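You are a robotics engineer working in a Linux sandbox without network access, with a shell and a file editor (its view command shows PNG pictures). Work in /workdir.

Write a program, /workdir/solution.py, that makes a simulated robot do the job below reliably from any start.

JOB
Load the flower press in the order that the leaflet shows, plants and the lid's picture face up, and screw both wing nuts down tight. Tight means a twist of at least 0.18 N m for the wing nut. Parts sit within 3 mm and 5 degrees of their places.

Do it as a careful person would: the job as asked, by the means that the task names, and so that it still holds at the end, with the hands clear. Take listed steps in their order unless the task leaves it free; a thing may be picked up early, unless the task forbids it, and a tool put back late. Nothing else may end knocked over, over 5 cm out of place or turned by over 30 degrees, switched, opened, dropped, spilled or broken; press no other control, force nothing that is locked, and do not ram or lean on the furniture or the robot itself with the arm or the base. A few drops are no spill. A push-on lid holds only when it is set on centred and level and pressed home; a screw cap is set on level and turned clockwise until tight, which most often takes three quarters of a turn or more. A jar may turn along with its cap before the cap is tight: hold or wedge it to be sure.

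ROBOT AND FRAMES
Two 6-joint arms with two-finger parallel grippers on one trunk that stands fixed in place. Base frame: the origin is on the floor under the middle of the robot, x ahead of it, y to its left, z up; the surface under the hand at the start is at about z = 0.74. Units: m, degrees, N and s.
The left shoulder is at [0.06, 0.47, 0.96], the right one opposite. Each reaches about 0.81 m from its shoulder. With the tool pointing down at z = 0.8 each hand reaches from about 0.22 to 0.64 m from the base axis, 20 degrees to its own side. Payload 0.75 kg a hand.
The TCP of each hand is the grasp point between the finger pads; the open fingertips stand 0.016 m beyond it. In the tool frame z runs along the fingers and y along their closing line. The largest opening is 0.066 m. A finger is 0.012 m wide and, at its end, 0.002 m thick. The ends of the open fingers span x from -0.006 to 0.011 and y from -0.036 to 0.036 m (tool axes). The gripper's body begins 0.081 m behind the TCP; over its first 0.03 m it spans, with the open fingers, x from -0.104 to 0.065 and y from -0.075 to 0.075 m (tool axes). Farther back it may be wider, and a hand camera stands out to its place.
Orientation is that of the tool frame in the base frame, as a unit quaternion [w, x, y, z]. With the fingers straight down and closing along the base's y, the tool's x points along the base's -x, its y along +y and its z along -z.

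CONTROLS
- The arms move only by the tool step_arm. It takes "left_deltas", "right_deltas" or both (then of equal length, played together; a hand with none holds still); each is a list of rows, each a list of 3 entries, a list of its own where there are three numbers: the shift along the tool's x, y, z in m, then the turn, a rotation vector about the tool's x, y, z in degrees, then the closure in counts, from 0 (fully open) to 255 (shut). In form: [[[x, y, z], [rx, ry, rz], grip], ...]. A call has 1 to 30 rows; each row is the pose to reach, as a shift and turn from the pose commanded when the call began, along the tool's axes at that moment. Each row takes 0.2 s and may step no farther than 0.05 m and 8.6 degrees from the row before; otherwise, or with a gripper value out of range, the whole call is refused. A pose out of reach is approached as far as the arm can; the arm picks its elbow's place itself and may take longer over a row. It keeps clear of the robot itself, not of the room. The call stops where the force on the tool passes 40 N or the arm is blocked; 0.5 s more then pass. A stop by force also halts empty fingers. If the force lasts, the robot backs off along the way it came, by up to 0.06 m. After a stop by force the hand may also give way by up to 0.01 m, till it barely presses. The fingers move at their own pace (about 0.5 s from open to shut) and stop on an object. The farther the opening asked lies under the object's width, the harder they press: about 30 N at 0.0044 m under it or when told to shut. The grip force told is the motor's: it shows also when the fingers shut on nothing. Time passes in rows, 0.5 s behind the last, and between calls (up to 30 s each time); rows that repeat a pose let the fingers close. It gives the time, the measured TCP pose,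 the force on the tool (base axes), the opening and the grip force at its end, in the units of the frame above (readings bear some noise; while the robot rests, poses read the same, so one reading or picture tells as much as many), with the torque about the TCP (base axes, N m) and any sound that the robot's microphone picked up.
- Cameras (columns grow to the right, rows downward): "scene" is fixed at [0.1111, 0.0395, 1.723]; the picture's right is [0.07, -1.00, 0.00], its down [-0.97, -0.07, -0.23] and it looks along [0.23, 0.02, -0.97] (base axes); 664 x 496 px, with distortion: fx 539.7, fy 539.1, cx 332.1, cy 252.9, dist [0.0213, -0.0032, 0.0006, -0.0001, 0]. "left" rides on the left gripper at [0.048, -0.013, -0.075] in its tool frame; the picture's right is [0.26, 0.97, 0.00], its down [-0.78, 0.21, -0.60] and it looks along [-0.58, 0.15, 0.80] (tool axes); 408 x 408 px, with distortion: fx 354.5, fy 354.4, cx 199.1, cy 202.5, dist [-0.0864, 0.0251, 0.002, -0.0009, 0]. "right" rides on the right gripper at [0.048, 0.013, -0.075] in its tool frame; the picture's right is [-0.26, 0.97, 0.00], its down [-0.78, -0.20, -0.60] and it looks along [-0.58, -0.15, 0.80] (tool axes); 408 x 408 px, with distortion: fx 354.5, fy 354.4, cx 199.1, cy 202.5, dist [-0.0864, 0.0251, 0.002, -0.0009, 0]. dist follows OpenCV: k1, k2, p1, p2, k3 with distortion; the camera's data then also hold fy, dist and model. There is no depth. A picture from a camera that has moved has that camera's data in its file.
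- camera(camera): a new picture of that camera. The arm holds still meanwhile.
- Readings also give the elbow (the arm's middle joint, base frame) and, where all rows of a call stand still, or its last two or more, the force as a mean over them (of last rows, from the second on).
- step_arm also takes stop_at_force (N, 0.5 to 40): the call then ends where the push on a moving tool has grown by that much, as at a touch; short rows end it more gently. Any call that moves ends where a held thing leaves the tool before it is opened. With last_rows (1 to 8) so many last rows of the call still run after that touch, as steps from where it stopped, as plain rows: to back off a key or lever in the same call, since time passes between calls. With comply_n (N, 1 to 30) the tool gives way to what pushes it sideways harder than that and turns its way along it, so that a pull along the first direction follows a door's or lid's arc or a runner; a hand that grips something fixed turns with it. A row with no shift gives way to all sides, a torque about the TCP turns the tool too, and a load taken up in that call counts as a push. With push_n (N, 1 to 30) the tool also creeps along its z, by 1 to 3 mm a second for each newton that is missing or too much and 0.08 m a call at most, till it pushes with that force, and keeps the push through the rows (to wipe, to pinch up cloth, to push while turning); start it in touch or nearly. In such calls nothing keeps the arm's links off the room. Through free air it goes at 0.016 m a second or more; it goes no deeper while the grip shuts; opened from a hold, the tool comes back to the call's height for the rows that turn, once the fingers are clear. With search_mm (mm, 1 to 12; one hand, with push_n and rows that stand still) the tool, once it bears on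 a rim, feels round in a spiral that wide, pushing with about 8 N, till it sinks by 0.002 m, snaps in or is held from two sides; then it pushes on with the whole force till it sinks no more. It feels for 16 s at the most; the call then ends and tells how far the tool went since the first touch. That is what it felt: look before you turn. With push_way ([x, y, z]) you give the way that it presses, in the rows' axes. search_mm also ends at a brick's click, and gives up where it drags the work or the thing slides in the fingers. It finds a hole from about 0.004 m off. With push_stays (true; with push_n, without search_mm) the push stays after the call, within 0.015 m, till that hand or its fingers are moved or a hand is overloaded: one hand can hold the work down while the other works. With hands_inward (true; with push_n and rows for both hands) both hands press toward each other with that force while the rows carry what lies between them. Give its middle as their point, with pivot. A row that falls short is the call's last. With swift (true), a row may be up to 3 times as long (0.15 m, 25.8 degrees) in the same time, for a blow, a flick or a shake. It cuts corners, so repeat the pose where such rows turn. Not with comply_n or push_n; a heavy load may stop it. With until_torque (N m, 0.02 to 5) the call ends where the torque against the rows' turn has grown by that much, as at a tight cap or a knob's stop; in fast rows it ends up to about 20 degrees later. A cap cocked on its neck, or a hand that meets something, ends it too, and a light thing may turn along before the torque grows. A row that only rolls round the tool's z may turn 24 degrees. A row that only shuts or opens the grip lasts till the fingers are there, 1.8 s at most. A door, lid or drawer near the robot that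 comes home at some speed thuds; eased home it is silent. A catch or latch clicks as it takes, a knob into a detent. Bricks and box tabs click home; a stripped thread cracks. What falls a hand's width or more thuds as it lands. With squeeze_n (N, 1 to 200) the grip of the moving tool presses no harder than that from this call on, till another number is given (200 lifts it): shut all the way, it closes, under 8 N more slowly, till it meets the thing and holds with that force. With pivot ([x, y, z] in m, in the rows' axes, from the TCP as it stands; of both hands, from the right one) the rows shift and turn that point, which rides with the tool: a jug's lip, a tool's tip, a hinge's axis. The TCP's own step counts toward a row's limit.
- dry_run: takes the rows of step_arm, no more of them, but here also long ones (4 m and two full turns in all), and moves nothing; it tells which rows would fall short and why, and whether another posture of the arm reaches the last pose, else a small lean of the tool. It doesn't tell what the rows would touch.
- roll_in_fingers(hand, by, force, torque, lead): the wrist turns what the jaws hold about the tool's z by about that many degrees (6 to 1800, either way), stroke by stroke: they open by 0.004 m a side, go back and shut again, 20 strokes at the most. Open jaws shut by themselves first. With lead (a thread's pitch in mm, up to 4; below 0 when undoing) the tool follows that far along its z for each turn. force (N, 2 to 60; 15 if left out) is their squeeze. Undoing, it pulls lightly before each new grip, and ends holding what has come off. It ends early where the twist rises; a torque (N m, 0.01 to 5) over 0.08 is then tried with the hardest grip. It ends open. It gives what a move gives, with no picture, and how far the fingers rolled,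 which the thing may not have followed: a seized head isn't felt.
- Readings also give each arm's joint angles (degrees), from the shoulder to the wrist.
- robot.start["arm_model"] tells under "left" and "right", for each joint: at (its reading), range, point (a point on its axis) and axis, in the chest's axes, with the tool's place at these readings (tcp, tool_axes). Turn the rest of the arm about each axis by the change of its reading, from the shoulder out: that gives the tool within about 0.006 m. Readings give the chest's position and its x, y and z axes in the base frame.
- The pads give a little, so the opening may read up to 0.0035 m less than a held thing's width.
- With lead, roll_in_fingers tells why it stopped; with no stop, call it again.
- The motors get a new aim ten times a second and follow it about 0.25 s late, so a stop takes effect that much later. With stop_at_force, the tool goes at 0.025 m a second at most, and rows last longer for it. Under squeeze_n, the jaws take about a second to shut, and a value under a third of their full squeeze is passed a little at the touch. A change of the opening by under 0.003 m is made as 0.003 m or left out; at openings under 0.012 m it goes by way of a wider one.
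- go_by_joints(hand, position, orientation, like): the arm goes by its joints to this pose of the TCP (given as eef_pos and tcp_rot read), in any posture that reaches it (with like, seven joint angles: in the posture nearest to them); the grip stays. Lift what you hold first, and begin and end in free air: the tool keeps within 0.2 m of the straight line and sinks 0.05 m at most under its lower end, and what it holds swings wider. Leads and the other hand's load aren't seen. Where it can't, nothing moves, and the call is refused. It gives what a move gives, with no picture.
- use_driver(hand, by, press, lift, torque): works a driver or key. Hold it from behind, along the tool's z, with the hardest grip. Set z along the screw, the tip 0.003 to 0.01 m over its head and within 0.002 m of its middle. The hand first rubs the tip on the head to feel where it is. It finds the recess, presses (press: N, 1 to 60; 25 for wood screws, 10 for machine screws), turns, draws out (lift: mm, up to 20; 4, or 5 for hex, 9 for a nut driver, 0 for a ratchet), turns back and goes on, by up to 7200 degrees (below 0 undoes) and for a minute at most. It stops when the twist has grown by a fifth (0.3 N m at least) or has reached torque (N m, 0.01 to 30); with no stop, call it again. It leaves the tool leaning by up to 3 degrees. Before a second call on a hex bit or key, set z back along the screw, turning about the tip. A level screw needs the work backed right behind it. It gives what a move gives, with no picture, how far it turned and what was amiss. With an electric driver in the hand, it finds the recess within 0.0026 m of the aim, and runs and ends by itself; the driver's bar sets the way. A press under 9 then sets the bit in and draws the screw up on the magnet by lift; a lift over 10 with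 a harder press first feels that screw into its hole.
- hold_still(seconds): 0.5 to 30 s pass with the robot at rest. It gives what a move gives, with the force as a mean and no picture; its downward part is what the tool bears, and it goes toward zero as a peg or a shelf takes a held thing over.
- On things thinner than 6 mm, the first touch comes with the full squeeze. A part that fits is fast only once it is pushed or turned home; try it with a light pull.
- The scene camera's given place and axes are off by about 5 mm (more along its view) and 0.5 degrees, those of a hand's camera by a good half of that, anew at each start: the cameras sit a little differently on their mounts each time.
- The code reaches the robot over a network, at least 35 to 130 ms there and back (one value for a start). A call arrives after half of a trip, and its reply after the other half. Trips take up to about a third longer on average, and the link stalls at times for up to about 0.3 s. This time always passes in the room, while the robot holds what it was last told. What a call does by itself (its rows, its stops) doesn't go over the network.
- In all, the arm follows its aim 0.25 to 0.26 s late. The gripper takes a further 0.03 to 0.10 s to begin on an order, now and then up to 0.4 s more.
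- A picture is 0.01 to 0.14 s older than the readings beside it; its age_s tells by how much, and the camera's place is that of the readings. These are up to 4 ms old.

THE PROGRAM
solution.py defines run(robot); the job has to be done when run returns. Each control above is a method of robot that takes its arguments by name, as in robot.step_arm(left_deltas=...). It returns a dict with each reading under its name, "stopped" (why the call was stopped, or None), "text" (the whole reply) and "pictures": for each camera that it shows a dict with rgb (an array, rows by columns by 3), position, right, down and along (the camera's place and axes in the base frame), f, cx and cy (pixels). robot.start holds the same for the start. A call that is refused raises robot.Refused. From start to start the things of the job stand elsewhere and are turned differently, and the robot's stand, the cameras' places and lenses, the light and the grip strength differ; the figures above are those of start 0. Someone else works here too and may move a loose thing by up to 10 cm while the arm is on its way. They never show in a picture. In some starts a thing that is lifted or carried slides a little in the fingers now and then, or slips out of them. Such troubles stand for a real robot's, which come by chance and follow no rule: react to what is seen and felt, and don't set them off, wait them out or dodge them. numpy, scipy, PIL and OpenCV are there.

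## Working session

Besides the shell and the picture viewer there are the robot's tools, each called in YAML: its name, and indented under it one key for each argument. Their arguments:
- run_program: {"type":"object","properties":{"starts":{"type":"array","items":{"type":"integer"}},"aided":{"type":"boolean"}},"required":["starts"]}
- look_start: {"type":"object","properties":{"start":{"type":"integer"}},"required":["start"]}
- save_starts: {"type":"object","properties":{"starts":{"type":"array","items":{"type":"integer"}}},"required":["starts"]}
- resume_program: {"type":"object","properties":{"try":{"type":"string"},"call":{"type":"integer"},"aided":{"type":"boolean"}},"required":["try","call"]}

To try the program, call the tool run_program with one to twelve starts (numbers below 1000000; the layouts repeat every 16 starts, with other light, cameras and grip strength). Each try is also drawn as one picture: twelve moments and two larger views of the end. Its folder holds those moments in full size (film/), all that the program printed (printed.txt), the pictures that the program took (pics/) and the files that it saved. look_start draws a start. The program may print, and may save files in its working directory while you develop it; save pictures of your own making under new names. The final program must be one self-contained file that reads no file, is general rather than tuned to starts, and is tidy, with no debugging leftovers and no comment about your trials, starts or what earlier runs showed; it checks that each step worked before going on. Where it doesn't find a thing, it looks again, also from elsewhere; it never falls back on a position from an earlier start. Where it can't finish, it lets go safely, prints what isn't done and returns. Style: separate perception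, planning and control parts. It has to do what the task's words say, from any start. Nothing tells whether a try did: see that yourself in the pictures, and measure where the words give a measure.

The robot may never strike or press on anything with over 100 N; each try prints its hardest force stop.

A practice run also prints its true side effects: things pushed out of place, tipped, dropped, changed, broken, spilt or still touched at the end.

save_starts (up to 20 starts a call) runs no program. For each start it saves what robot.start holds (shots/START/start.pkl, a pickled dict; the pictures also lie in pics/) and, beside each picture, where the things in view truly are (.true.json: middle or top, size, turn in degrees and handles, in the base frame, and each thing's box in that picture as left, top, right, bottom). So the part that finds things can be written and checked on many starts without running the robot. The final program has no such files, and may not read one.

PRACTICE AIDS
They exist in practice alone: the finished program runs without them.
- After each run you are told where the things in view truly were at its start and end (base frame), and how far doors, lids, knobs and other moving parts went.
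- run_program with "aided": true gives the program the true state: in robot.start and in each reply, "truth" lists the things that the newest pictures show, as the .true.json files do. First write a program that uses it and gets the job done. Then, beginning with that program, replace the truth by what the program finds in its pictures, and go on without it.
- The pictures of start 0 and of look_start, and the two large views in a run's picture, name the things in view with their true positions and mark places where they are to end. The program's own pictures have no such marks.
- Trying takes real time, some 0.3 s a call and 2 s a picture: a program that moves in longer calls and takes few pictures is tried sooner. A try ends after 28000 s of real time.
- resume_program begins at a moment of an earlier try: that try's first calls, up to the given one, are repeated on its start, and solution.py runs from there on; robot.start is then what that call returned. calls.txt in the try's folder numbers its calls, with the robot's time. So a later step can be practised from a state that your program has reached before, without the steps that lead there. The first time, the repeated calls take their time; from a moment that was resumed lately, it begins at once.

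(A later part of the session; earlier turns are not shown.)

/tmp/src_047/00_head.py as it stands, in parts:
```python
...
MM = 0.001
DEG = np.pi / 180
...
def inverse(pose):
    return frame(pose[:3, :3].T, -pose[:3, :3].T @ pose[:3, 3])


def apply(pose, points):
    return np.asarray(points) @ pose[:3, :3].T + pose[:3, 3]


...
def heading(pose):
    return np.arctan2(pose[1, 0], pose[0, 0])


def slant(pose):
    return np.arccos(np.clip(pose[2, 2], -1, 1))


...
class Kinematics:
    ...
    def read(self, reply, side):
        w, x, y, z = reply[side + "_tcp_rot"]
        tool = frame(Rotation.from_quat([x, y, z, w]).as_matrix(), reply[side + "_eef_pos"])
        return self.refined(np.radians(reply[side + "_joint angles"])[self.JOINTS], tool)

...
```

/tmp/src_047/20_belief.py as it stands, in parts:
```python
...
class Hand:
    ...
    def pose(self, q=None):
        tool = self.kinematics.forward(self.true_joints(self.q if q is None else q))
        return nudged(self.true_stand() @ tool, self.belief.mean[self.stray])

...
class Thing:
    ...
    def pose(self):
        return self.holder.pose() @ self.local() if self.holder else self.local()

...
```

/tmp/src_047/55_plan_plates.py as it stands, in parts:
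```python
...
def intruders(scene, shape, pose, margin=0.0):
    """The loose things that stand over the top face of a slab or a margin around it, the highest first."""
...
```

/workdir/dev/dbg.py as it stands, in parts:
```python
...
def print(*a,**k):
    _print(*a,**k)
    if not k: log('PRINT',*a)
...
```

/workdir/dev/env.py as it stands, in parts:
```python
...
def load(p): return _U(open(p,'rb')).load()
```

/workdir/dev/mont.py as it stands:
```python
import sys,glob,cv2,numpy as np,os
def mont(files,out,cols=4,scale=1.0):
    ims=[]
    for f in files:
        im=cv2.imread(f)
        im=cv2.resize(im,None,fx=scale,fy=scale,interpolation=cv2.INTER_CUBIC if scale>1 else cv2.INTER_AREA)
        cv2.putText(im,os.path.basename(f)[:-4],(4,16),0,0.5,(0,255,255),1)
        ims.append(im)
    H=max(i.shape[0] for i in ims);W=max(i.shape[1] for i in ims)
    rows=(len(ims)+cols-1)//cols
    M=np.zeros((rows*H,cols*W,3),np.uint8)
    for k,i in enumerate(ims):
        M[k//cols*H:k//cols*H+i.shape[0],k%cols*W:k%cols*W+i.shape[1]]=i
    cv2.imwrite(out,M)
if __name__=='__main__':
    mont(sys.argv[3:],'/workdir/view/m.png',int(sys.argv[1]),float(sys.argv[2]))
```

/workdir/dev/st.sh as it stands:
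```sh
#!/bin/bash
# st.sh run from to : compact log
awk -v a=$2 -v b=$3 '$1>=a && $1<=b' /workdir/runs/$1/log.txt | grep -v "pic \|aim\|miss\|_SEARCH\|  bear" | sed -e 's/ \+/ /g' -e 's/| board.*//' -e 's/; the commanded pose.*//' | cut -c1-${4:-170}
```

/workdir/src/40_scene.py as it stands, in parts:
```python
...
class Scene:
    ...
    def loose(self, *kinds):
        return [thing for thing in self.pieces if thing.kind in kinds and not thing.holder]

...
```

```bash
cd /workdir; sed -n 141,340p src/40_scene.py; cat dev/dbg.py
```

```text
    def _fit_to(self, sights, things):
        """Fit the outlines of some slabs to sights. Gives the share of them that was found, the ends counting half."""
        counts = np.array([[0, 1], [0, 1]])
        for sight in sights if things else ():
            screens = [(None, part) for part in sight.screens]
            fit = Fit(sight.view, things, lambda: screens + self.screens(hands=False), (4, 3, 2, 1.5))
            fit.keep()
            for edges in fit.edges:
                long = np.isin(edges.edge, (1, 3))
                counts += [(fit.agreeing[edges.thing][part].sum(), part.sum()) for part in (long, ~long)]
        return np.mean(counts[:, 0] / counts[:, 1])

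    def find_press(self, sights):
        """Put the press where its outline fits the sights best. Tells whether it is seen."""
        def state():
            return self.belief.mean.copy(), self.belief.covariance.copy(), self.base.anchor

        before, best = state(), (0.55, state(), False)
        for pose in self._press_guesses(sights):
            self.move_press(pose, 2)
            best = max(best, (self._fit_to(sights, self.marks()), state(), True), key=lambda entry: entry[0])
            self.belief.mean, self.belief.covariance, self.base.anchor = copy.deepcopy(before)
            if best[0] > 0.8:
                break
        _, (self.belief.mean, self.belief.covariance, self.base.anchor), seen = best
        return seen

    def _press_guesses(self, sights):
        """Poses that the press may have: the one it had, then those that the colours of its top speak for."""
        was, top = self.base.pose(), self.marks()[-1]
        pattern, start = PATTERNS[top.kind], top.pose()
        yield was
        for reach in (1, 4):
            yield seek(sights, pattern, start, reach * spread((10, 10, 0), (0, 0, 7)), self.rng)[0] @ inverse(start) @ was
        for pose in scan(sights, pattern, self._area(), heading(start) + np.arange(-88, 89, 8) * DEG, 4):
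            pose[2, 3] = start[2, 3]
            yield seek(sights, pattern, pose, spread((8, 8, 0), (0, 0, 5)), self.rng)[0] @ inverse(start) @ was

    def move_press(self, pose, doubt):
        """Take the press as standing on the board at about this pose, within a doubt in millimetres."""
        level = shift(*pose[:2, 3], BASE_Z) @ turn(z=heading(pose))
        self.base.put(level, spread((doubt, doubt, 0.05), (0.02, 0.02, 0.7 * doubt)), self.board)

    def find_plates(self, sights):
        """Find afresh the plates that are not yet counted to the stack; first the lid, which may cover others."""
        self.pieces = [thing for thing in self.pieces if thing in self.stack or thing.kind == "nut"]
        wanted = LEAFLET_ORDER[len(self.stack):]
        for kind in dict.fromkeys(reversed(wanted)):
            found = sorted(self._candidates(sights, kind, wanted.count(kind) + 1), key=lambda entry: -entry[0])
            self.pieces += [plate for _, plate in found[:wanted.count(kind)]]
        self._fit_to(sights, self.loose(*PLATES))
        for plate in self.loose(*PLATES):
            self._settle(plate)

    def _candidates(self, sights, kind, count):
        """Plates of a kind that both colours and edges speak for, each with its merit."""
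        shape, guesses = PLATES[kind], []
        seat = self.base.pose() @ shift(z=self.stack_height() + shape.thickness)
        for pose in scan(sights, PATTERNS[kind], self._area(), np.arange(0, 360, 8) * DEG, count):
            over_press = np.linalg.norm((pose - seat)[:2, 3]) < 0.04
            pose[2, 3] = seat[2, 3] + 0.010 if over_press else REST_Z + shape.thickness
            pose, match = seek(sights, PATTERNS[kind], pose, spread((5, 5, 16 if over_press else 6), 5), self.rng)
            backward = kind != "fern" and pose[:3, 0] @ seat[:3, 0] < 0
            guesses.append((pose @ turn(z=np.pi * backward), spread(3, 3), match, over_press))
        if kind == LEAFLET_ORDER[len(self.stack)]:
            guesses.append((seat, SEATED, rating(sights, PATTERNS[kind], seat[None])[0], True))
        found, best_over_press = [], []
        for pose, deviations, match, over_press in guesses:
            if match > 0.45 and not (over_press and kind == self.top().kind):
                plate = Thing(self.belief, pose, deviations, shape=shape, kind=kind)
                share = self._fit_to(sights, [plate])
                underside = apply(raised(plate.pose(), -shape.thickness), shape.border)
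                sunk = (floor(self.slabs(self.loose(*PLATES)), underside) - underside[:, 2]).max()
                if share > (0.6 if over_press else 0.4) and sunk < (0.003 if over_press else 0.010):
                    (best_over_press if over_press else found).append((match + share - 0.3 * over_press, plate))
        return found + sorted(best_over_press, key=lambda entry: entry[0])[-1:]

    def find_resting_plates(self, sight):
        """Find the plates that lie squarely on rests. One sight is enough for that, as their height is known."""
        for place in REST_PLACES:
            options = [(kind, self.kit() @ place @ shift(z=PLATES[kind].thickness)) for kind in PLATES]
            found = [(kind, *seek([sight], PATTERNS[kind], pose, spread((4, 4, 0), (0, 0, 3)), self.rng))
                     for kind, pose in options]
            kind, pose, match = max(found, key=lambda entry: entry[2])
            if match > 0.65:
                self._add(kind, pose, spread((5, 5, 0.3), (0.3, 0.2, 2)))

    def _settle(self, plate):
        """A plate that is seen to lie about level on the table, the board or a rest, does so exactly."""
        pose = plate.pose()
        no_lower = [thing for thing in self.pieces if thing.pose()[2, 3] >= pose[2, 3]]
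        under = floor(self.slabs(no_lower), apply(pose, np.r_[plate.shape.border, ring(0.005, 4)])).max()
        height = under + plate.shape.thickness
        if abs(pose[2, 3] - height) < 2.5 * MM and slant(pose) < 3.5 * DEG and under < REST_Z + MM:
            plate.put(shift(*pose[:2, 3], height) @ turn(z=heading(pose)), spread((2, 2, 0.4), (0.3, 0.2, 1)))
        else:
            plate.put(pose, spread(2, (3, 3, 1.5)))

    def seat(self, plate):
        """Count a plate to the stack if it is the next one and lies flat on the stack. Tells whether it does."""
        local, height = inverse(self.base.pose()) @ plate.pose(), self.stack_height() + plate.shape.thickness
        place = shift(z=height) @ turn(z=np.pi * (local[0, 0] < 0))
        seated = (plate.kind == LEAFLET_ORDER[len(self.stack)]
                  and np.abs(apply(local, HOLES) - apply(place, HOLES)).max() < 2.5 * MM)
        if seated:
            pose = self.base.pose() @ shift(*local[:2, 3], height) @ turn(z=heading(local))
            plate.put(pose, SEATED, self.base)
            self.stack.append(plate)
        return seated

    def find_nuts(self, sights):
        """Find afresh, and roughly, the nuts that are not yet tight. Two that lie close together are told apart by turns."""
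        self.pieces = [thing for thing in self.pieces if thing.kind != "nut" or thing in self.tight]
        area, nuts = self._area(), []
        area[..., 2] = floor(self.slabs(), area.reshape(-1, 3)).reshape(area.shape[:2]) + 0.008
        spots = red_spots(sights, area)[:4]
        while len(self.nut_poses()) < 2 and spots:
            found = [find_nut(sights, spot, self.nut_poses(), self.rng) for spot in spots]
            pose, match = max(found, key=lambda entry: entry[1])
            if match < 0.3:
                break
            nuts.append(self._add("nut", pose, spread(3, 15)))
            spots = [spot for spot in spots if np.linalg.norm(spot - apply(pose, NUT.middle)) > 0.012]
        for nut in nuts * 2:
            others = self.nut_poses(nut)
            if any(np.linalg.norm((other - nut.pose())[:3, 3]) < 0.06 for other in others):
                nut.put(find_nut(sights, apply(nut.pose(), NUT.middle), others, self.rng)[0], spread(3, 15))

    def examine_nut(self, nut, sights):
        """Find from close sights just how a nut lies or stands. One that stands on a bolt belongs to the press."""
        pose, match = find_nut(sights, apply(nut.pose(), NUT.middle), self.nut_poses(nut), self.rng)
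        if match < 0.55:
            raise Trouble("a nut is not where it was")
        nut.put(pose, spread(1.2, 4))
        distances = np.linalg.norm((apply(self.base.pose(), HOLES) - pose[:3, 3])[:, :2], axis=1)
        bolt, under = distances.argmin(), floor(self.slabs(), pose[None, :3, 3])[0]
        if (slant(pose) < 15 * DEG and distances[bolt] < 0.007) or (bolt in self.threaded and distances[bolt] < 0.015):
            self.mount(nut, bolt, pose)
        elif slant(pose) < 15 * DEG and abs(pose[2, 3] - under) < 2.5 * MM:
            nut.put(shift(*pose[:2, 3], under) @ turn(z=heading(pose)), spread((1, 1, 0.2), (0.3, 0.3, 3)))

    def mount(self, nut, bolt, pose):
        """Take a nut as standing on a bolt, with about the height and heading of a pose."""
        local = inverse(self.base.pose()) @ pose
        height = np.clip(local[2, 3], self.stack_height(), BOLT_Z - BASE_Z)
        nut.put(self.base.pose() @ shift(*HOLES[bolt, :2], height) @ turn(z=heading(local)),
                spread((0.4, 0.4, 0.6), (0.6, 0.6, 4)), self.base)

    def drag_press(self, nut, bolt, pose):
        """Take a nut as standing on a bolt at a pose, and the press as having gone there with it."""
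        self.move_press(shift(*(pose[:3, 3] - apply(self.base.pose(), HOLES[bolt]))[:2]) @ self.base.pose(), 1)
        self.mount(nut, bolt, pose)

    def follow_nut(self, nut, bolt, view):
        """Find a nut that is being screwed down. How far the press has turned under it is left open."""
        height = nut.pose()[2, 3]
        if not self._search(nut, nut.pose(), [self.sight(view)]):
            raise Trouble("the nut is not where it was")
        self.register(view, without=[thing for thing in self.press() if thing is not nut])
        self.drag_press(nut, bolt, raised(nut.pose(), height - nut.pose()[2, 3]))
        self.threaded.add(bolt)

    def follow(self, views, doubts):
        """Correct the poses of things that may have moved by these doubts; search for those that fit no picture."""
        for thing, deviations in doubts.items():
            thing.loosen(deviations)
        before = {thing: thing.local() for thing in doubts}
        lost = self._unconfirmed(doubts, views)
        for thing in lost:
            start = thing.holder.pose() @ before[thing] if thing.holder else before[thing]
            if not self._search(thing, start, [self.sight(view) for view in views]):
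                raise Trouble("the %s is not where it was" % thing.kind)
        if lost:
            self._unconfirmed(lost, views)

    def _unconfirmed(self, things, views):
        """Register pictures, and give the things that some of them miss and none of them shows."""
        fits, lost = [self.register(view) for view in views], []
        for thing in things:
            shown = self.marks() + self.mounted() if thing is self.base else [thing]
            verdicts = [fit.verdict(part) if fit else False for fit in fits for part in shown]
            if False in verdicts and True not in verdicts:
                lost.append(thing)
        return lost

    def _search(self, thing, start, sights):
        """Search for a thing near a pose. Tells whether it was found."""
        if thing is self.base:
            return self.find_press(sights)
        wide = spread(5, 10) if thing.carried() else spread((5, 5, 0.5), (1, 1, 6))
        if thing.kind == "nut":
            guesses = [start] + list(scattered(np.tile(start, (200, 1, 1)), np.diag(1.5 * wide), self.rng))
            pose, match = seek_nut(sights, guesses, 0.5 * wide, self.nut_poses(thing), self.rng)
        else:
            pose, match = seek(sights, PATTERNS[thing.kind], start, wide, self.rng)
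        if match > 0.55:
            thing.put(pose, 0.3 * wide, thing.holder)
        return match > 0.55


# ---------------- debugging aids
import pickle, time, traceback
np.set_printoptions(precision=1, suppress=True, linewidth=200)
KIND={'corrugated card':'card','pansy blotter':'pansy','fern blotter':'fern','flower press lid':'lid','wing nut':'nut','flower press base':'base'}
def md(t): return t/spread(1,1)
DBG=dict(prof=False,n=0,truth=None,calls=0,save=True,depth=0,t=0)
def log(*a):
    with open('log.txt','a') as f: print('%4d %4.0f'%(DBG['calls'],DBG['t']),' '*DBG['depth'],*a,file=f)
_print=print
def print(*a,**k):
    _print(*a,**k)
    if not k: log('PRINT',*a)
def draw(view,fit=None,sc=2):
    im=cv2.resize((255*(view.image[:,:,::-1]/255)**.75).astype(np.uint8),None,fx=sc,fy=sc,interpolation=cv2.INTER_CUBIC)
    for e in (fit.edges if fit else []):
        if not len(e.points): continue
        u=view.project(apply(e.thing.pose(),e.points))
        for q,o in zip(u,fit.agreeing[e.thing]): cv2.circle(im,tuple(np.round(((q+.5)*sc-.5)*16).astype(int)),14,(255,255,0) if o else (255,0,255),-1,cv2.LINE_AA,4)
    return im
def _view(self,name):
    r=self.robot.camera(camera=name);DBG['calls']+=1;t=r.get('truth');DBG['truth']=(t['things'] if isinstance(t,dict) else t) or []
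    if DBG.get('rec') is not None: DBG['rec'].append(dict(cam=name,pic=r['pictures'][name],q={s:h.q for s,h in self.scene.hands.items()},gap={s:h.gap for s,h in self.scene.hands.items()},truth=DBG['truth']))
    v=View(r['pictures'][name],self.scene.cameras[name]);v.name=name;DBG['n']+=1;v.n=DBG['calls'];v.truth=DBG['truth'];return v
Rig.view=_view
_call=Rig.call
def call(self,name,**a):
    DBG['calls']+=1;r=_call(self,name,**a);DBG['t']=r['time_s'];return r
Rig.call=call
def vs_truth(sc,things,T):
    out=[];b=[t for t in T if t['name']=='flower press board']
    off=np.r_[np.array(b[0]['centre'][:2])-sc.board.pose()[:2,3],0] if b else DBG.get('off',np.zeros(3));DBG['off']=off
    for p in things:
        c=apply(p.pose(),NUT.middle if p.kind=='nut' else (0,0,.011) if p.kind=='base' else (0,0,-p.shape.thickness/2))+off
        C=[t for t in T if KIND.get(t['name'])==p.kind]
        if not C: continue
        t=min(C,key=lambda t:np.linalg.norm(t['centre']-c))
        out.append('%s%s y%.0f t%.0f/%d'%(p.kind,((c-t['centre'])/MM).round().astype(int),wrapped(heading(p.pose())-t['yaw']*DEG,np.pi)/DEG,slant(p.pose())/DEG,t['tilt']))
    return ' '.join(out)
_reg=Scene.register
def reg(self,view,*a,**k):
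    f=_reg(self,view,*a,**k)
    log('pic',view.name,'FAILED' if f is None else '%.2f %d | '%f.share()+' '.join('%s %d/%d'%(t.kind,*c) for t,c in f.support.items() if c[1]>14 and t.kind not in('rest','board')))
    if DBG['save']: cv2.imwrite('v%04d_%s.jpg'%(view.n,view.name),draw(view,f,1.5),[cv2.IMWRITE_JPEG_QUALITY,85])
    return f
Scene.register=reg
_follow=Scene.follow
def follow(self,views,doubts):
    try: _follow(self,views,doubts)
    finally:
        if views[0].truth: log('  vs',vs_truth(self,doubts,[t for v in views for t in v.truth]))
Scene.follow=follow
class _P(pickle.Pickler):
    def persistent_id(self,o):
        for k,v in _SH.items():
            if o is v: return k
        if isinstance(o,type) and globals().get(o.__name__) is o and o.__module__==Scene.__module__: return o.__name__
_SH=dict(NUT=NUT,BASE=BASE,BOARD=BOARD,REST=REST,**{'PLATES["%s"]'%k:v for k,v in PLATES.items()})
class _U(pickle.Unpickler):
    def persistent_load(self,k): return eval(k,globals())
def dump(job,name):
    with open(name+'.pkl','wb') as f: _P(f).dump((job.scene,{s:(a.command,a.bias,a.closure) for s,a in job.arms.items()},{k:v for k,v in job.__dict__.items() if k not in('rig','scene','arms')},DBG['calls']))
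def short(a):
    if isinstance(a,Thing): return '%s@%s'%(a.kind,(a.pose()[:3,3]/MM).round().astype(int))+(' t%.0f'%(slant(a.pose())/DEG))
    if isinstance(a,Grip): return 'grip(%s w%.0f lean%.0f x%.0f c%.1f)'%(a.side,a.width/MM,slant(a.tool@DOWN)/DEG,apply(a.tool,FINGERTIP)[0]/MM,a.cost)+('->%s t%.0f lean%.0f'%((a.goal[:3,3]/MM).round().astype(int),slant(a.goal)/DEG,slant(a.goal@a.tool@DOWN)/DEG) if a.goal is not None else '')
    if isinstance(a,np.ndarray): return str(a[:3,3]/MM) if a.shape==(4,4) else ''
    return str(a) if isinstance(a,(str,int,float,bool,np.bool_)) else ''
def traced(cls,*names):
    for name in names:
        def wrap(fn,name):
            def f(self,*a,**k):
                log(name.upper(),*[short(x) for x in a]);DBG['depth']+=2
                try: r=fn(self,*a,**k)
                except Trouble as e:
                    log('!!',str(e)[:200]);raise
                finally: DBG['depth']-=2
                if name in('survey','examine'):
                    log('=>',*[short(p) for p in [self.scene.base]+self.scene.pieces if p not in self.scene.stack and (name=='survey' or p is a[0])])
                    if DBG['truth']: log('  vs',vs_truth(self.scene,[p for p in self.scene.pieces if p not in self.scene.stack and (name=='survey' or p is a[0])],DBG.get('scene_truth',[])if name=='survey' else DBG['truth']))
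                if name in('_search','seat','stroke','tighten','find_press'): log('->',r)
                return r
            return f
        setattr(cls,name,wrap(getattr(cls,name),name))
traced(Worker,'survey','examine','take','set_down','hold_over_bolts','recover')
traced(Job,'load','move_nut','start_nut','screw_down','stroke','tighten','slide_press','check_nuts','put_aside')
traced(Scene,'_search','seat','find_press')
_survey=Worker.survey
def survey(self,*a,**k):
    name='survey%04d'%DBG['calls'];dump(self,name);DBG['rec']=[]
    try: _survey(self,*a,**k)
    finally: pickle.dump(DBG['rec'],open(name+'_views.pkl','wb'));DBG['rec']=None
Worker.survey=survey
_f2=Scene._fit_to
def _ft(self,sights,things):
    r=_f2(self,sights,things)
    if len(things)==1 and things[0] not in self.pieces: log('pic cand',short(things[0]),'share %.2f'%r)
    return r
Scene._fit_to=_ft
_v2=Rig.view
def _view2(self,name):
    v=_v2(self,name)
    if name=='scene': DBG['scene_truth']=v.truth
    return v
Rig.view=_view2
_offs=Worker.offsets
def offsets(self,*a):
    r=_offs(self,*a);log('AT',r.ravel()/MM);return r
Worker.offsets=offsets
_off=Arm.off_aim
def off_aim(self,m):
    r=_off(self,m);import sys
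    if sys._getframe(1).f_code.co_name=='hold_over_bolts' or abs(m.mean(0)).max()>1e-9:
        l,o,a=self.way_down();log('miss' if sys._getframe(1).f_code.co_name=='hold_over_bolts' else '  aim',np.c_[(m-np.outer(m[:,2],l))@o,(m-np.outer(m[:,2],l))@a,m[:,2]].ravel()/MM,'%.2f'%r)
    return r
Arm.off_aim=off_aim
def TT(r):
    t=r.get('truth');t=(t['things'] if isinstance(t,dict) else t) or []
    b=[x for x in t if x['name']=='flower press base'];mm=lambda x:(np.array(x['centre'])*1000).round().astype(int)
    if not b: return ''
    return 'base %s y%.0f '%(mm(b[0]),b[0]['yaw'])+' '.join('| nut%d z%d rel %.0f'%(x['centre'][1]<b[0]['centre'][1],mm(x)[2],(x['yaw']-b[0]['yaw'])%360) for x in t if x['name']=='wing nut' and x['centre'][2]>.78)+''.join(' | board %s y%.0f'%(mm(x)[:2],x['yaw']) for x in t if x['name']=='flower press board')
_twist=Arm.twist
def twist(self):
    t=_twist(self)
    if DBG.get('tw')!=DBG['calls']: DBG['tw']=DBG['calls'];log('twist %.2f wind %.0f gap %.1f z%.1f'%(t,self.wind()/DEG,self.hand.gap/MM,apply(self.hand.pose(),FINGERTIP)[2]/MM),self.rig.reply[self.side+'_ft_force'],TT(self.rig.reply))
    return t
Arm.twist=twist
_push=Arm.bear_on
def bear_on(self,push,angle=0,**o):
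    _push(self,push,angle,**o)
    if not angle: log('  bear',push,'z%.1f'%(apply(self.hand.pose(),FINGERTIP)[2]/MM),self.rig.reply[self.side+'_ft_force'],TT(self.rig.reply))
Arm.bear_on=bear_on
_step=Job.step
def step(self):
    dump(self,'s%04d'%DBG['calls']);t0=time.time();_step(self)
Job.step=step
_send=Arm.send
def send(self,poses,**o):
    try: return _send(self,poses,**o)
    finally:
        r=self.rig.reply;extra=' '.join(l for l in r['text'].split('\n') if not (l.startswith('stops so far') and not r['stopped']) and not l.startswith(('left_','right_','time_s','chest','left joints allow','right joints allow')))[:300]
        with open('moves.txt','a') as f: f.write('%d %s n%d q %s cmd-q %s F %s gap %.1f %s\n'%(DBG['calls'],self.side[0],len(poses),self.hand.q/DEG,(self.kinematics.posture(poses[-1])-self.hand.q)/DEG,r[self.side+'_ft_force'],self.hand.gap*1000,extra))
        if extra.strip(): log('TEXT',extra[:200])
Arm.send=send
_run=run
def run(robot):
    import cProfile;t0=time.time();pr=cProfile.Profile() if DBG.get('prof') else None
    if pr: pr.enable()
    try: _run(robot)
    except Exception: print(traceback.format_exc()[-900:])
    if pr: pr.disable();pr.dump_stats('prof.out')
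    print('calls',DBG['calls'],'robot s %.0f'%DBG['t'],'real s %.0f'%(time.time()-t0),'cpu %.0f'%time.process_time())
def resume_from(path):
    def init(self,robot):
        self.rig=rig=Rig.__new__(Rig);rig.robot=robot;rig.scene,A,rest,DBG['calls']=_U(open(path,'rb')).load();rig.scene.__dict__.setdefault('threaded',set());rig.reply=robot.start;rig.arms={s:Arm(rig,s) for s in SIDES}
        for s,a in rig.arms.items(): a.command,a.bias,a.closure=A[s]
        self.scene,self.arms=rig.scene,rig.arms;self.__dict__.update(rest);keep=set(self.examined);survey=Job.survey
        def once(self,*a,**k): Job.survey=survey;self.examined|=keep
        Job.survey=once
    Job.__init__=init
```

```bash
cd /workdir; dev/st.sh 048_start120 130 222 150 | cut -c1-150 | tail -70
```

```text
 135 302 vs card[-1 1 0] y0 t0/0
 139 309 vs card[0 1 0] y-0 t0/0
 139 309 AT [-0.6 -1.5 2.6 -0.6 -0.9 2.6]
 142 311 vs card[0 0 0] y0 t0/0 base[0 0 0] y1 t0/0
 142 311 AT [ 0.9 0.3 -3.7 0.9 0.9 -3.6]
 147 318 vs card[0 1 0] y0 t0/0 base[0 1 0] y0 t0/0
 147 318 SEAT card@[517 110 768] t0
 147 318 -> True
 147 318 LOAD grip(left w56 lean16 x-15 c1.6)->[516 111 770] t0 lean16 fern@[424 0 766] t9
 147 318 TAKE fern@[424 0 766] t9 grip(left w56 lean16 x-15 c1.6)->[516 111 770] t0 lean16
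 154 336 vs fern[1 1 0] y0 t9/8
 156 338 vs fern[1 1 0] y0 t9/8
 166 350 -> False
 166 350 vs fern[2 0 4] y3 t10/20
 167 350 -> False
 167 350 vs fern[1 1 3] y3 t11/20
 167 350 !! the fern is not where it was
 167 350 !! the fern is not where it was
 167 350 PRINT Trying again, as the fern is not where it was
 167 350 RECOVER
 176 367 SURVEY
 198 423 FIND_PRESS 
 198 423 -> True
 198 423 => base@[516 111 758] t0 lid@[ 372 -136 758] t7 card@[596 231 759] t0 fern@[423 -1 776] t17 nut@[472 257 757] t115 nut@[ 526 -131 747] t86
 198 423 vs lid[ 1 -1 1] y0 t7/6 card[-1 1 0] y0 t0/0 fern[0 0 0] y1 t17/17 nut[-2 0 0] y-1 t115/118 nut[1 1 1] y4 t86/96
 198 423 PUT_ASIDE lid@[ 372 -136 758] t7
 198 423 TAKE lid@[ 372 -136 758] t7 grip(right w56 lean0 x0 c2.0)->[336 1 767] t0 lean0
 202 457 vs lid[ 2 -1 0] y0 t7/6
 204 459 vs lid[ 2 -1 0] y0 t6/6
 212 468 vs lid[ 3 0 -1] y1 t6/6
 212 468 SET_DOWN lid@[ 374 -136 801] t6 grip(right w56 lean0 x0 c2.0)->[336 1 767] t0 lean0
 213 474 TEXT heard: thud stopped in row 24 (right hand): the held thing left the tool
 213 474 !! the right arm was stopped in row 24 (right hand): the held thing left the tool
 213 474 !! the right arm was stopped in row 24 (right hand): the held thing left the tool
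 213 474 PRINT Trying again, as the right arm was stopped in row 24 (right hand): the held thing left the tool
 213 474 RECOVER
 219 483 SURVEY
```

```bash
cd /workdir; grep -E "^(21[0-9]) " runs/048_start120/moves.txt | cut -c1-260; dev/st.sh 048_start120 0 30 200 | grep -E "=>|vs|SURV"; ls runs/048_start120/v00[0-3]* runs/048_start120/v02[01]*; grep -h "held thing left" runs/048_*/log.txt | grep TEXT
```

```text
211 r n7 q [45.  30.9 96.4  5.8 51.2 14.5] cmd-q [-0.  -2.1 -0.9 -0.1 -0.1  0.7] F [-0.1, 0.2, -2.7] gap 54.9 
213 r n24 q [ 60.6  44.6  63.8  -0.6  73.8 -34.9] cmd-q [-0.4  1.8 -3.  -0.  -0.9 -0.3] F [-0.8, -0.5, 0.2] gap 0.0 heard: thud stopped in row 24 (right hand): the held thing left the tool; the commanded pose is now the measured one
214 l n3 q [  0.1 -37.6 134.3   0.2  84.2   0.2] cmd-q [ 0.2 -0.3 -0.1  0.3 -0.3  0.2] F [0.3, -0.5, -0.3] gap 65.5 
215 l n8 q [  0.  -37.8 124.9   0.2  94.2  -0.3] cmd-q [-0.1 -0.2 -0.8  0.2 -0.1 -0. ] F [-1.5, 1.2, -1.2] gap 65.5 
216 l n3 q [  0.  -37.8 124.9   0.2  94.2  -0.3] cmd-q [-0.1 -0.2 -0.7  0.2 -0.1 -0. ] F [-1.1, -0.4, -0.2] gap 65.5 
217 r n3 q [ 60.6  44.5  63.8  -0.6  73.8 -34.9] cmd-q [-0.  -1.2 -0.6 -0.  -0.  -0. ] F [-0.6, -0.3, -0.9] gap 0.0 
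218 r n8 q [ 60.5  41.9  59.6  -0.6  81.2 -34.9] cmd-q [-0.1 -2.4 -1.1 -0.2  0.   0.3] F [0.3, 0.3, -2.7] gap 0.0 
219 r n3 q [ 60.5  41.9  59.6  -0.8  81.2 -34.6] cmd-q [-0.1 -2.3 -1.  -0.  -0.   0.1] F [0.1, 1.1, -1.3] gap 66.1 
 0 0 SURVEY
 22 64 => base@[511 115 758] t0 lid@[ 382 -107 762] t9 card@[596 230 759] t0 card@[336 231 759] t0 card@[424 230 759] t0 fern@[424 -1 766] t9 pansy@[335 -1 765] t9 nut@[472 256 757] t113 nut@[ 525 -13
 22 64 vs lid[10 2 0] y-0 t9/9 card[9 3 0] y0 t0/0 card[9 2 0] y-0 t0/0 card[9 2 0] y0 t0/0 fern[10 3 0] y-0 t9/9 pansy[10 2 0] y0 t9/8 nut[8 3 0] y1 t113/118 nut[11 3 0] y-0 t85/96
 27 102 vs card[-1 0 0] y0 t0/0
 29 104 vs card[-1 0 0] y0 t0/0
runs/048_start120/v0004_scene.jpg
runs/048_start120/v0007_left.jpg
runs/048_start120/v0009_left.jpg
runs/048_start120/v0011_left.jpg
runs/048_start120/v0016_right.jpg
runs/048_start120/v0018_right.jpg
runs/048_start120/v0020_right.jpg
runs/048_start120/v0026_left.jpg
runs/048_start120/v0027_scene.jpg
runs/048_start120/v0029_left.jpg
runs/048_start120/v0035_left.jpg
runs/048_start120/v0037_left.jpg
runs/048_start120/v0039_left.jpg
runs/048_start120/v0201_right.jpg
runs/048_start120/v0202_scene.jpg
runs/048_start120/v0204_right.jpg
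runs/048_start120/v0208_right.jpg
runs/048_start120/v0210_right.jpg
runs/048_start120/v0212_right.jpg
 133  354      TEXT stopped in row 5 (left hand): the held thing left the tool; the commanded pose is now the measured one
  78  190      TEXT stopped in row 11 (left hand): the held thing left the tool; the commanded pose is now the measured one
 314  758      TEXT stopped in row 7 (left hand): the held thing left the tool; the commanded pose is now the measured one
 485 1074      TEXT stopped in row 6 (left hand): the held thing left the tool; the commanded pose is now the measured one
 435  998      TEXT stopped in row 2 (left hand): the held thing left the tool; the commanded pose is now the measured one
 213  474      TEXT heard: thud stopped in row 24 (right hand): the held thing left the tool; the commanded pose is now the measured one
  73  185      TEXT stopped in row 7 (left hand): the held thing left the tool; the commanded pose is now the measured one
```

```bash
cd /workdir; python3 dev/mont.py 3 0.8 runs/048_start120/v0004_scene.jpg runs/048_start120/v0016_right.jpg runs/048_start120/v0020_right.jpg runs/048_start120/v0201_right.jpg runs/048_start120/v0210_right.jpg runs/048_start120/v0212_right.jpg; cat dev/env.py; grep -E "LOAD|SURVEY|ASIDE" runs/048_start120/log.txt | cut -c1-150 | head -20
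```

```text
import glob,pickle,sys,time,os
import numpy as np
for f in sorted(glob.glob('/workdir/src/*.py')): exec(compile(open(f).read(),f,'exec'))
np.set_printoptions(precision=2,suppress=True,linewidth=220)
KIND={'corrugated card':'card','pansy blotter':'pansy','fern blotter':'fern','flower press lid':'lid'}
def things_of(t): return t['things'] if isinstance(t,dict) else t
def data(s): return pickle.load(open(glob.glob(f'/workdir/runs/011_start{s}/data.pkl')[0],'rb'))
STARTS=[0,1,2,4,5,6,8,9,13,14,15,40]
def draw(view,fit=None,sc=2,box=None):
    im=cv2.resize((255*(view.image[:,:,::-1]/255)**.75).astype(np.uint8),None,fx=sc,fy=sc,interpolation=cv2.INTER_CUBIC)
    for e in (fit.edges if fit else []):
        if not len(e.points): continue
        u=view.project(apply(e.thing.pose(),e.points));ok=e.found&(abs(e.misses(view.camera.pose(),e.thing.pose()))<1)
        for q,o in zip(u,ok): cv2.circle(im,tuple(np.round(((q+.5)*sc-.5)*16).astype(int)),14,(255,255,0) if o else (255,0,255),-1,cv2.LINE_AA,4)
    return im
def sheet(ims,cols,out='/workdir/view/m.png'):
    H=max(i.shape[0] for i in ims);W=max(i.shape[1] for i in ims);M=np.zeros(((len(ims)+cols-1)//cols*H,cols*W,3),np.uint8)
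    for k,i in enumerate(ims): M[k//cols*H:k//cols*H+i.shape[0],k%cols*W:k%cols*W+i.shape[1]]=i
    cv2.imwrite(out,M)
def md(t): return t/spread(1,1)
class _U(pickle.Unpickler):
    def persistent_load(self,k): return eval(k,globals())
def load(p): return _U(open(p,'rb')).load()
   0    0  SURVEY
  22   64  LOAD grip(left w56 lean8 x0 c1.2)->[511 115 762] t0 lean8 card@[424 230 759] t0
  62  164  LOAD grip(left w56 lean8 x-15 c1.3)->[513 114 764] t0 lean8 pansy@[336   0 766] t8
 103  237  LOAD grip(left w56 lean8 x0 c1.4)->[515 113 768] t0 lean8 card@[336 231 759] t0
 147  318  LOAD grip(left w56 lean16 x-15 c1.6)->[516 111 770] t0 lean16 fern@[424   0 766] t9
 176  367  SURVEY
 198  423  PUT_ASIDE lid@[ 372 -136  758] t7
 219  483  SURVEY
 241  543  LOAD grip(left w56 lean8 x-15 c1.4)->[516 111 770] t0 lean8 fern@[423   2 757] t0
 278  626  LOAD grip(left w56 lean8 x-15 c1.4)->[517 110 774] t0 lean8 card@[596 230 759] t0
 327  712  SURVEY
 356  806  SURVEY
 383  893  SURVEY
 410  972  SURVEY
 437 1056  SURVEY
```

View /workdir/view/m.png

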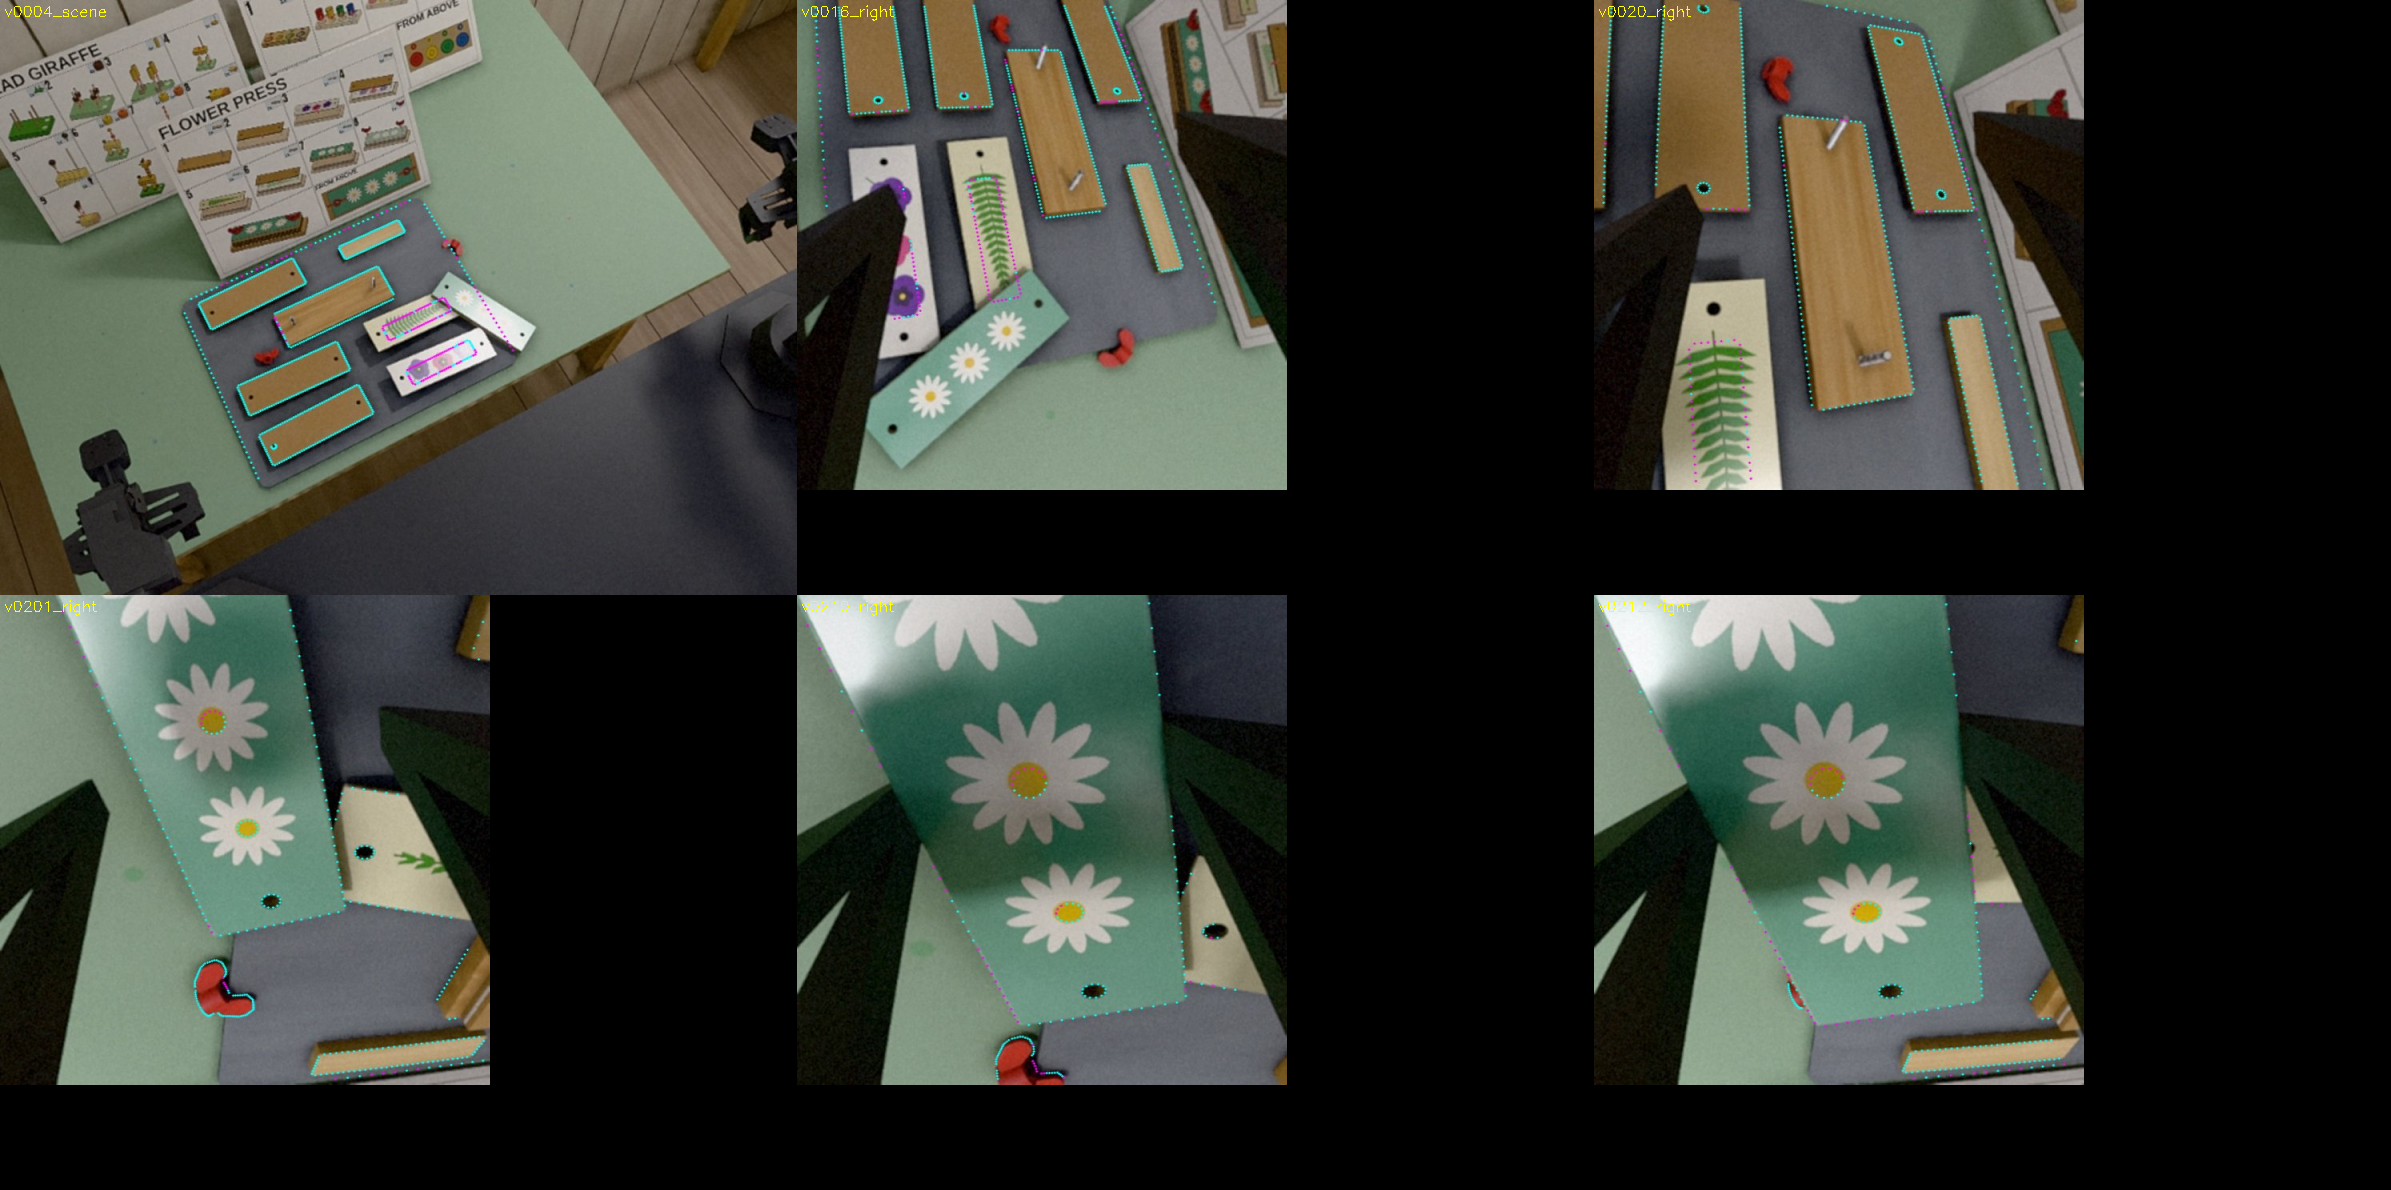

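```bash
cd /workdir; export OMP_NUM_THREADS=1; cat > /tmp/a.py <<'E'
exec(open('/workdir/dev/env.py').read())
for n in ('s0022','s0062','s0147'):
    sc,A,rest,c=load(f'/workdir/runs/048_start120/{n}.pkl')
    lid=sc.loose('lid')[0]
    for k in ('fern','pansy'):
      for p in sc.loose(k):
        pts=apply(inverse(p.pose())@lid.pose(),lid.shape.rim)
        over=np.all(np.abs(pts[:,:2])<np.array([.09,.028]),1)
        print(n,k,p.pose()[:3,3],slant(p.pose())/DEG,'lid',lid.pose()[:3,3],heading(lid.pose())/DEG,slant(lid.pose())/DEG,pts[over]/MM, intruders(sc,p.shape,p.pose()))
h=sc.hands['right']
for q in ([45,30.9,96.4,5.8,51.2,14.5],[60.6,44.6,63.8,-.6,73.8,-34.9]): print(h.pose(np.radians(q))[:3,3])
print(sc.board.pose())
E
python3 /tmp/a.py; ls runs/048_start120/ runs/048_start120/film | grep -v "^v0\|^s0" | tr '\n' ' '; grep -n "213\|212" runs/048_start120/calls.txt | cut -c1-300
```

```text
s0022 fern [ 0.42 -0.    0.77] 8.786357128190451 lid [ 0.38 -0.11  0.76] -151.08795140312793 8.95430441789338 [[ 40.79  24.57  11.77]
 [ 41.44  17.03  11.87]
 [ 45.18  10.06  11.96]
 [ 48.93   3.1   12.04]
 [ 52.67  -3.87  12.13]
 [ 56.42 -10.84  12.21]
 [ 60.16 -17.8   12.29]
 [ 63.9  -24.77  12.38]
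 [ 38.11  22.99  -0.2 ]
 [ 38.15  23.15  11.8 ]] [<__main__.Thing object at 0x7fd7d31495e0>]
s0022 pansy [ 0.34 -0.    0.77] 8.519004363685989 lid [ 0.38 -0.11  0.76] -151.08795140312793 8.95430441789338 [[87.02 24.18 12.38]] [<__main__.Thing object at 0x7fd7d31495e0>]
s0062 fern [ 0.42 -0.    0.77] 8.648496308769527 lid [ 0.39 -0.11  0.75] -150.63289646720935 8.404360370041779 [[ 45.49  26.45  -0.2 ]
 [ 46.2   18.91  -0.24]
 [ 50.01  11.97  -0.27]
 [ 53.81   5.04  -0.3 ]
 [ 57.62  -1.9   -0.33]
 [ 61.42  -8.83  -0.35]
 [ 65.22 -15.77  -0.38]
 [ 69.03 -22.7   -0.41]
 [ 42.91  25.08 -12.22]
 [ 42.86  25.    -0.22]] []
s0062 pansy [ 0.34 -0.    0.77] 8.414791422062653 lid [ 0.39 -0.11  0.75] -150.63289646720935 8.404360370041779 [] []
s0147 fern [ 0.42 -0.    0.77] 8.60033120775872 lid [ 0.39 -0.11  0.75] -150.3953550596601 8.240130929100632 [[ 45.28  26.34  -0.2 ]
 [ 46.03  18.8   -0.27]
 [ 49.86  11.88  -0.3 ]
 [ 53.69   4.96  -0.34]
 [ 57.52  -1.96  -0.38]
 [ 61.35  -8.88  -0.42]
 [ 65.18 -15.8   -0.46]
 [ 69.01 -22.72  -0.5 ]
 [ 42.74  25.   -12.23]
 [ 42.66  24.89  -0.23]] []
[ 0.38 -0.14  0.81]
[ 0.33 -0.    0.84]
[[-0.    1.    0.    0.46]
 [-1.   -0.    0.    0.12]
 [ 0.    0.    1.    0.75]
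 [ 0.    0.    0.    1.  ]]
runs/048_start120/: calls.txt film film.png log.txt moves.txt pics printed.txt solution.py survey0000.pkl survey0000_views.pkl survey0176.pkl survey0176_views.pkl survey0219.pkl survey0219_views.pkl survey0327.pkl survey0327_views.pkl survey0356.pkl survey0356_views.pkl survey0383.pkl survey0383_views.pkl survey0410.pkl survey0410_views.pkl survey0437.pkl survey0437_views.pkl  runs/048_start120/film: 00_0s.png 01_27s.png 02_115s.png 03_176s.png 04_257s.png 05_350s.png 06_492s.png 07_646s.png 08_768s.png 09_854s.png 10_1027s.png 11_1131s.png 85:85 212.1 s step_arm
212:212 467.6 s camera
213:213 473.8 s step_arm
```

```bash
cd /workdir; awk '$1>=22 && $1<=62' runs/048_start120/log.txt | grep "pic" | sed -e 's/ \+/ /g' | cut -c1-170; for s in 112 114 116 118 127; do grep -B12 "TEXT.*held thing left" runs/048_start$s/log.txt | grep -v "pic \|aim\|miss\| vs " | sed -e 's/ \+/ /g' | cut -c1-130 | tail -3; done
```

```text
 22 64 pic cand base@[511 115 758] t0 share 0.96
 22 64 pic cand lid@[ 382 -107 762] t9 share 0.89
 22 64 pic cand card@[596 230 759] t0 share 0.96
 22 64 pic cand card@[336 231 759] t0 share 0.96
 22 64 pic cand card@[424 230 759] t0 share 0.98
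 22 64 pic cand card@[510 124 760] t10 share 0.48
 22 64 pic cand card@[512 115 762] t0 share 0.46
 22 64 pic cand fern@[424 -1 766] t9 share 0.99
 22 64 pic cand pansy@[335 -1 765] t9 share 0.98
 27 102 pic left 0.84 645 | base 96/97 lid 74/136 card 86/86 fern 98/98 pansy 74/74 nut 89/89 nut 61/101
 27 102 pic scene 0.94 828 | base 82/83 lid 101/135 card 54/54 card 117/117 card 30/30 fern 88/88 pansy 130/130 nut 101/105
 29 104 pic left 0.95 441 | base 79/80 card 88/88 fern 100/100 pansy 76/76 nut 56/56
 35 111 pic left 0.91 304 | base 71/72 card 92/92 fern 52/57 pansy 34/34 nut 42/42
 37 113 pic left 0.91 279 | base 60/61 card 81/81 fern 55/59 pansy 34/34 nut 39/39
 39 116 pic left 0.82 497 | base 47/48 lid 71/132 card 79/81 fern 99/99 pansy 66/70 nut 36/36 nut 64/101
 45 136 pic left 0.85 184 | lid 7/19 card 70/82 nut 47/50
 45 136 pic right 0.85 660 | base 112/114 card 89/89 card 110/128 fern 87/88 pansy 46/46 nut 43/91 nut 77/101
 54 154 pic left 0.80 218 | lid 14/29 card 73/81 nut 62/92
 54 154 pic right 0.78 563 | base 60/60 card 82/89 card 75/128 fern 86/87 pansy 44/44 nut 47/91 nut 77/101
 57 157 pic left 0.80 215 | lid 13/28 card 75/81 nut 63/93
 57 157 pic right 0.82 610 | base 53/53 lid 3/15 card 83/92 card 102/128 fern 86/87 pansy 44/44 nut 51/92 nut 77/101
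 62 164 pic right 0.84 705 | base 69/69 lid 2/15 card 132/138 card 114/142 fern 86/87 pansy 44/44 nut 49/92 nut 76/101
 62 164 pic left 0.75 294 | base 77/78 lid 10/40 card 52/84 fern 17/17 nut 62/92
 130 347 SET_DOWN lid@[333 18 811] t3 grip(left w56 lean0 x0 c1.6)->[368 225 767] t0 lean0
 133 354 TEXT stopped in row 5 (left hand): the held thing left the tool; the commanded pose is now the measured one
 298 729 LOAD grip(left w56 lean24 x-15 c2.4)->[515 55 774] t0 lean24 card@[593 176 759] t0
 298 729 TAKE card@[593 176 759] t0 grip(left w56 lean24 x-15 c2.4)->[515 55 774] t0 lean24
 314 758 TEXT stopped in row 7 (left hand): the held thing left the tool; the commanded pose is now the measured one
 472 1050 MOVE_NUT nut@[352 41 755] t101 left
 472 1050 TAKE nut@[352 41 755] t101 grip(left w40 lean65 x-0 c5.4)->[348 251 747] t7 lean58
 485 1074 TEXT stopped in row 6 (left hand): the held thing left the tool; the commanded pose is now the measured one
 428 977 SET_DOWN nut@[298 2 795] t94 grip(left w40 lean58 x-1 c2.6)->[420 410 747] t7 lean52
 435 998 TEXT stopped in row 2 (left hand): the held thing left the tool; the commanded pose is now the measured one
 58 150 PUT_ASIDE lid@[418 99 769] t0
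 58 150 TAKE lid@[418 99 769] t0 grip(left w56 lean0 x0 c1.9)->[469 316 767] t0 lean0
 73 185 TEXT stopped in row 7 (left hand): the held thing left the tool; the commanded pose is now the measured one
```

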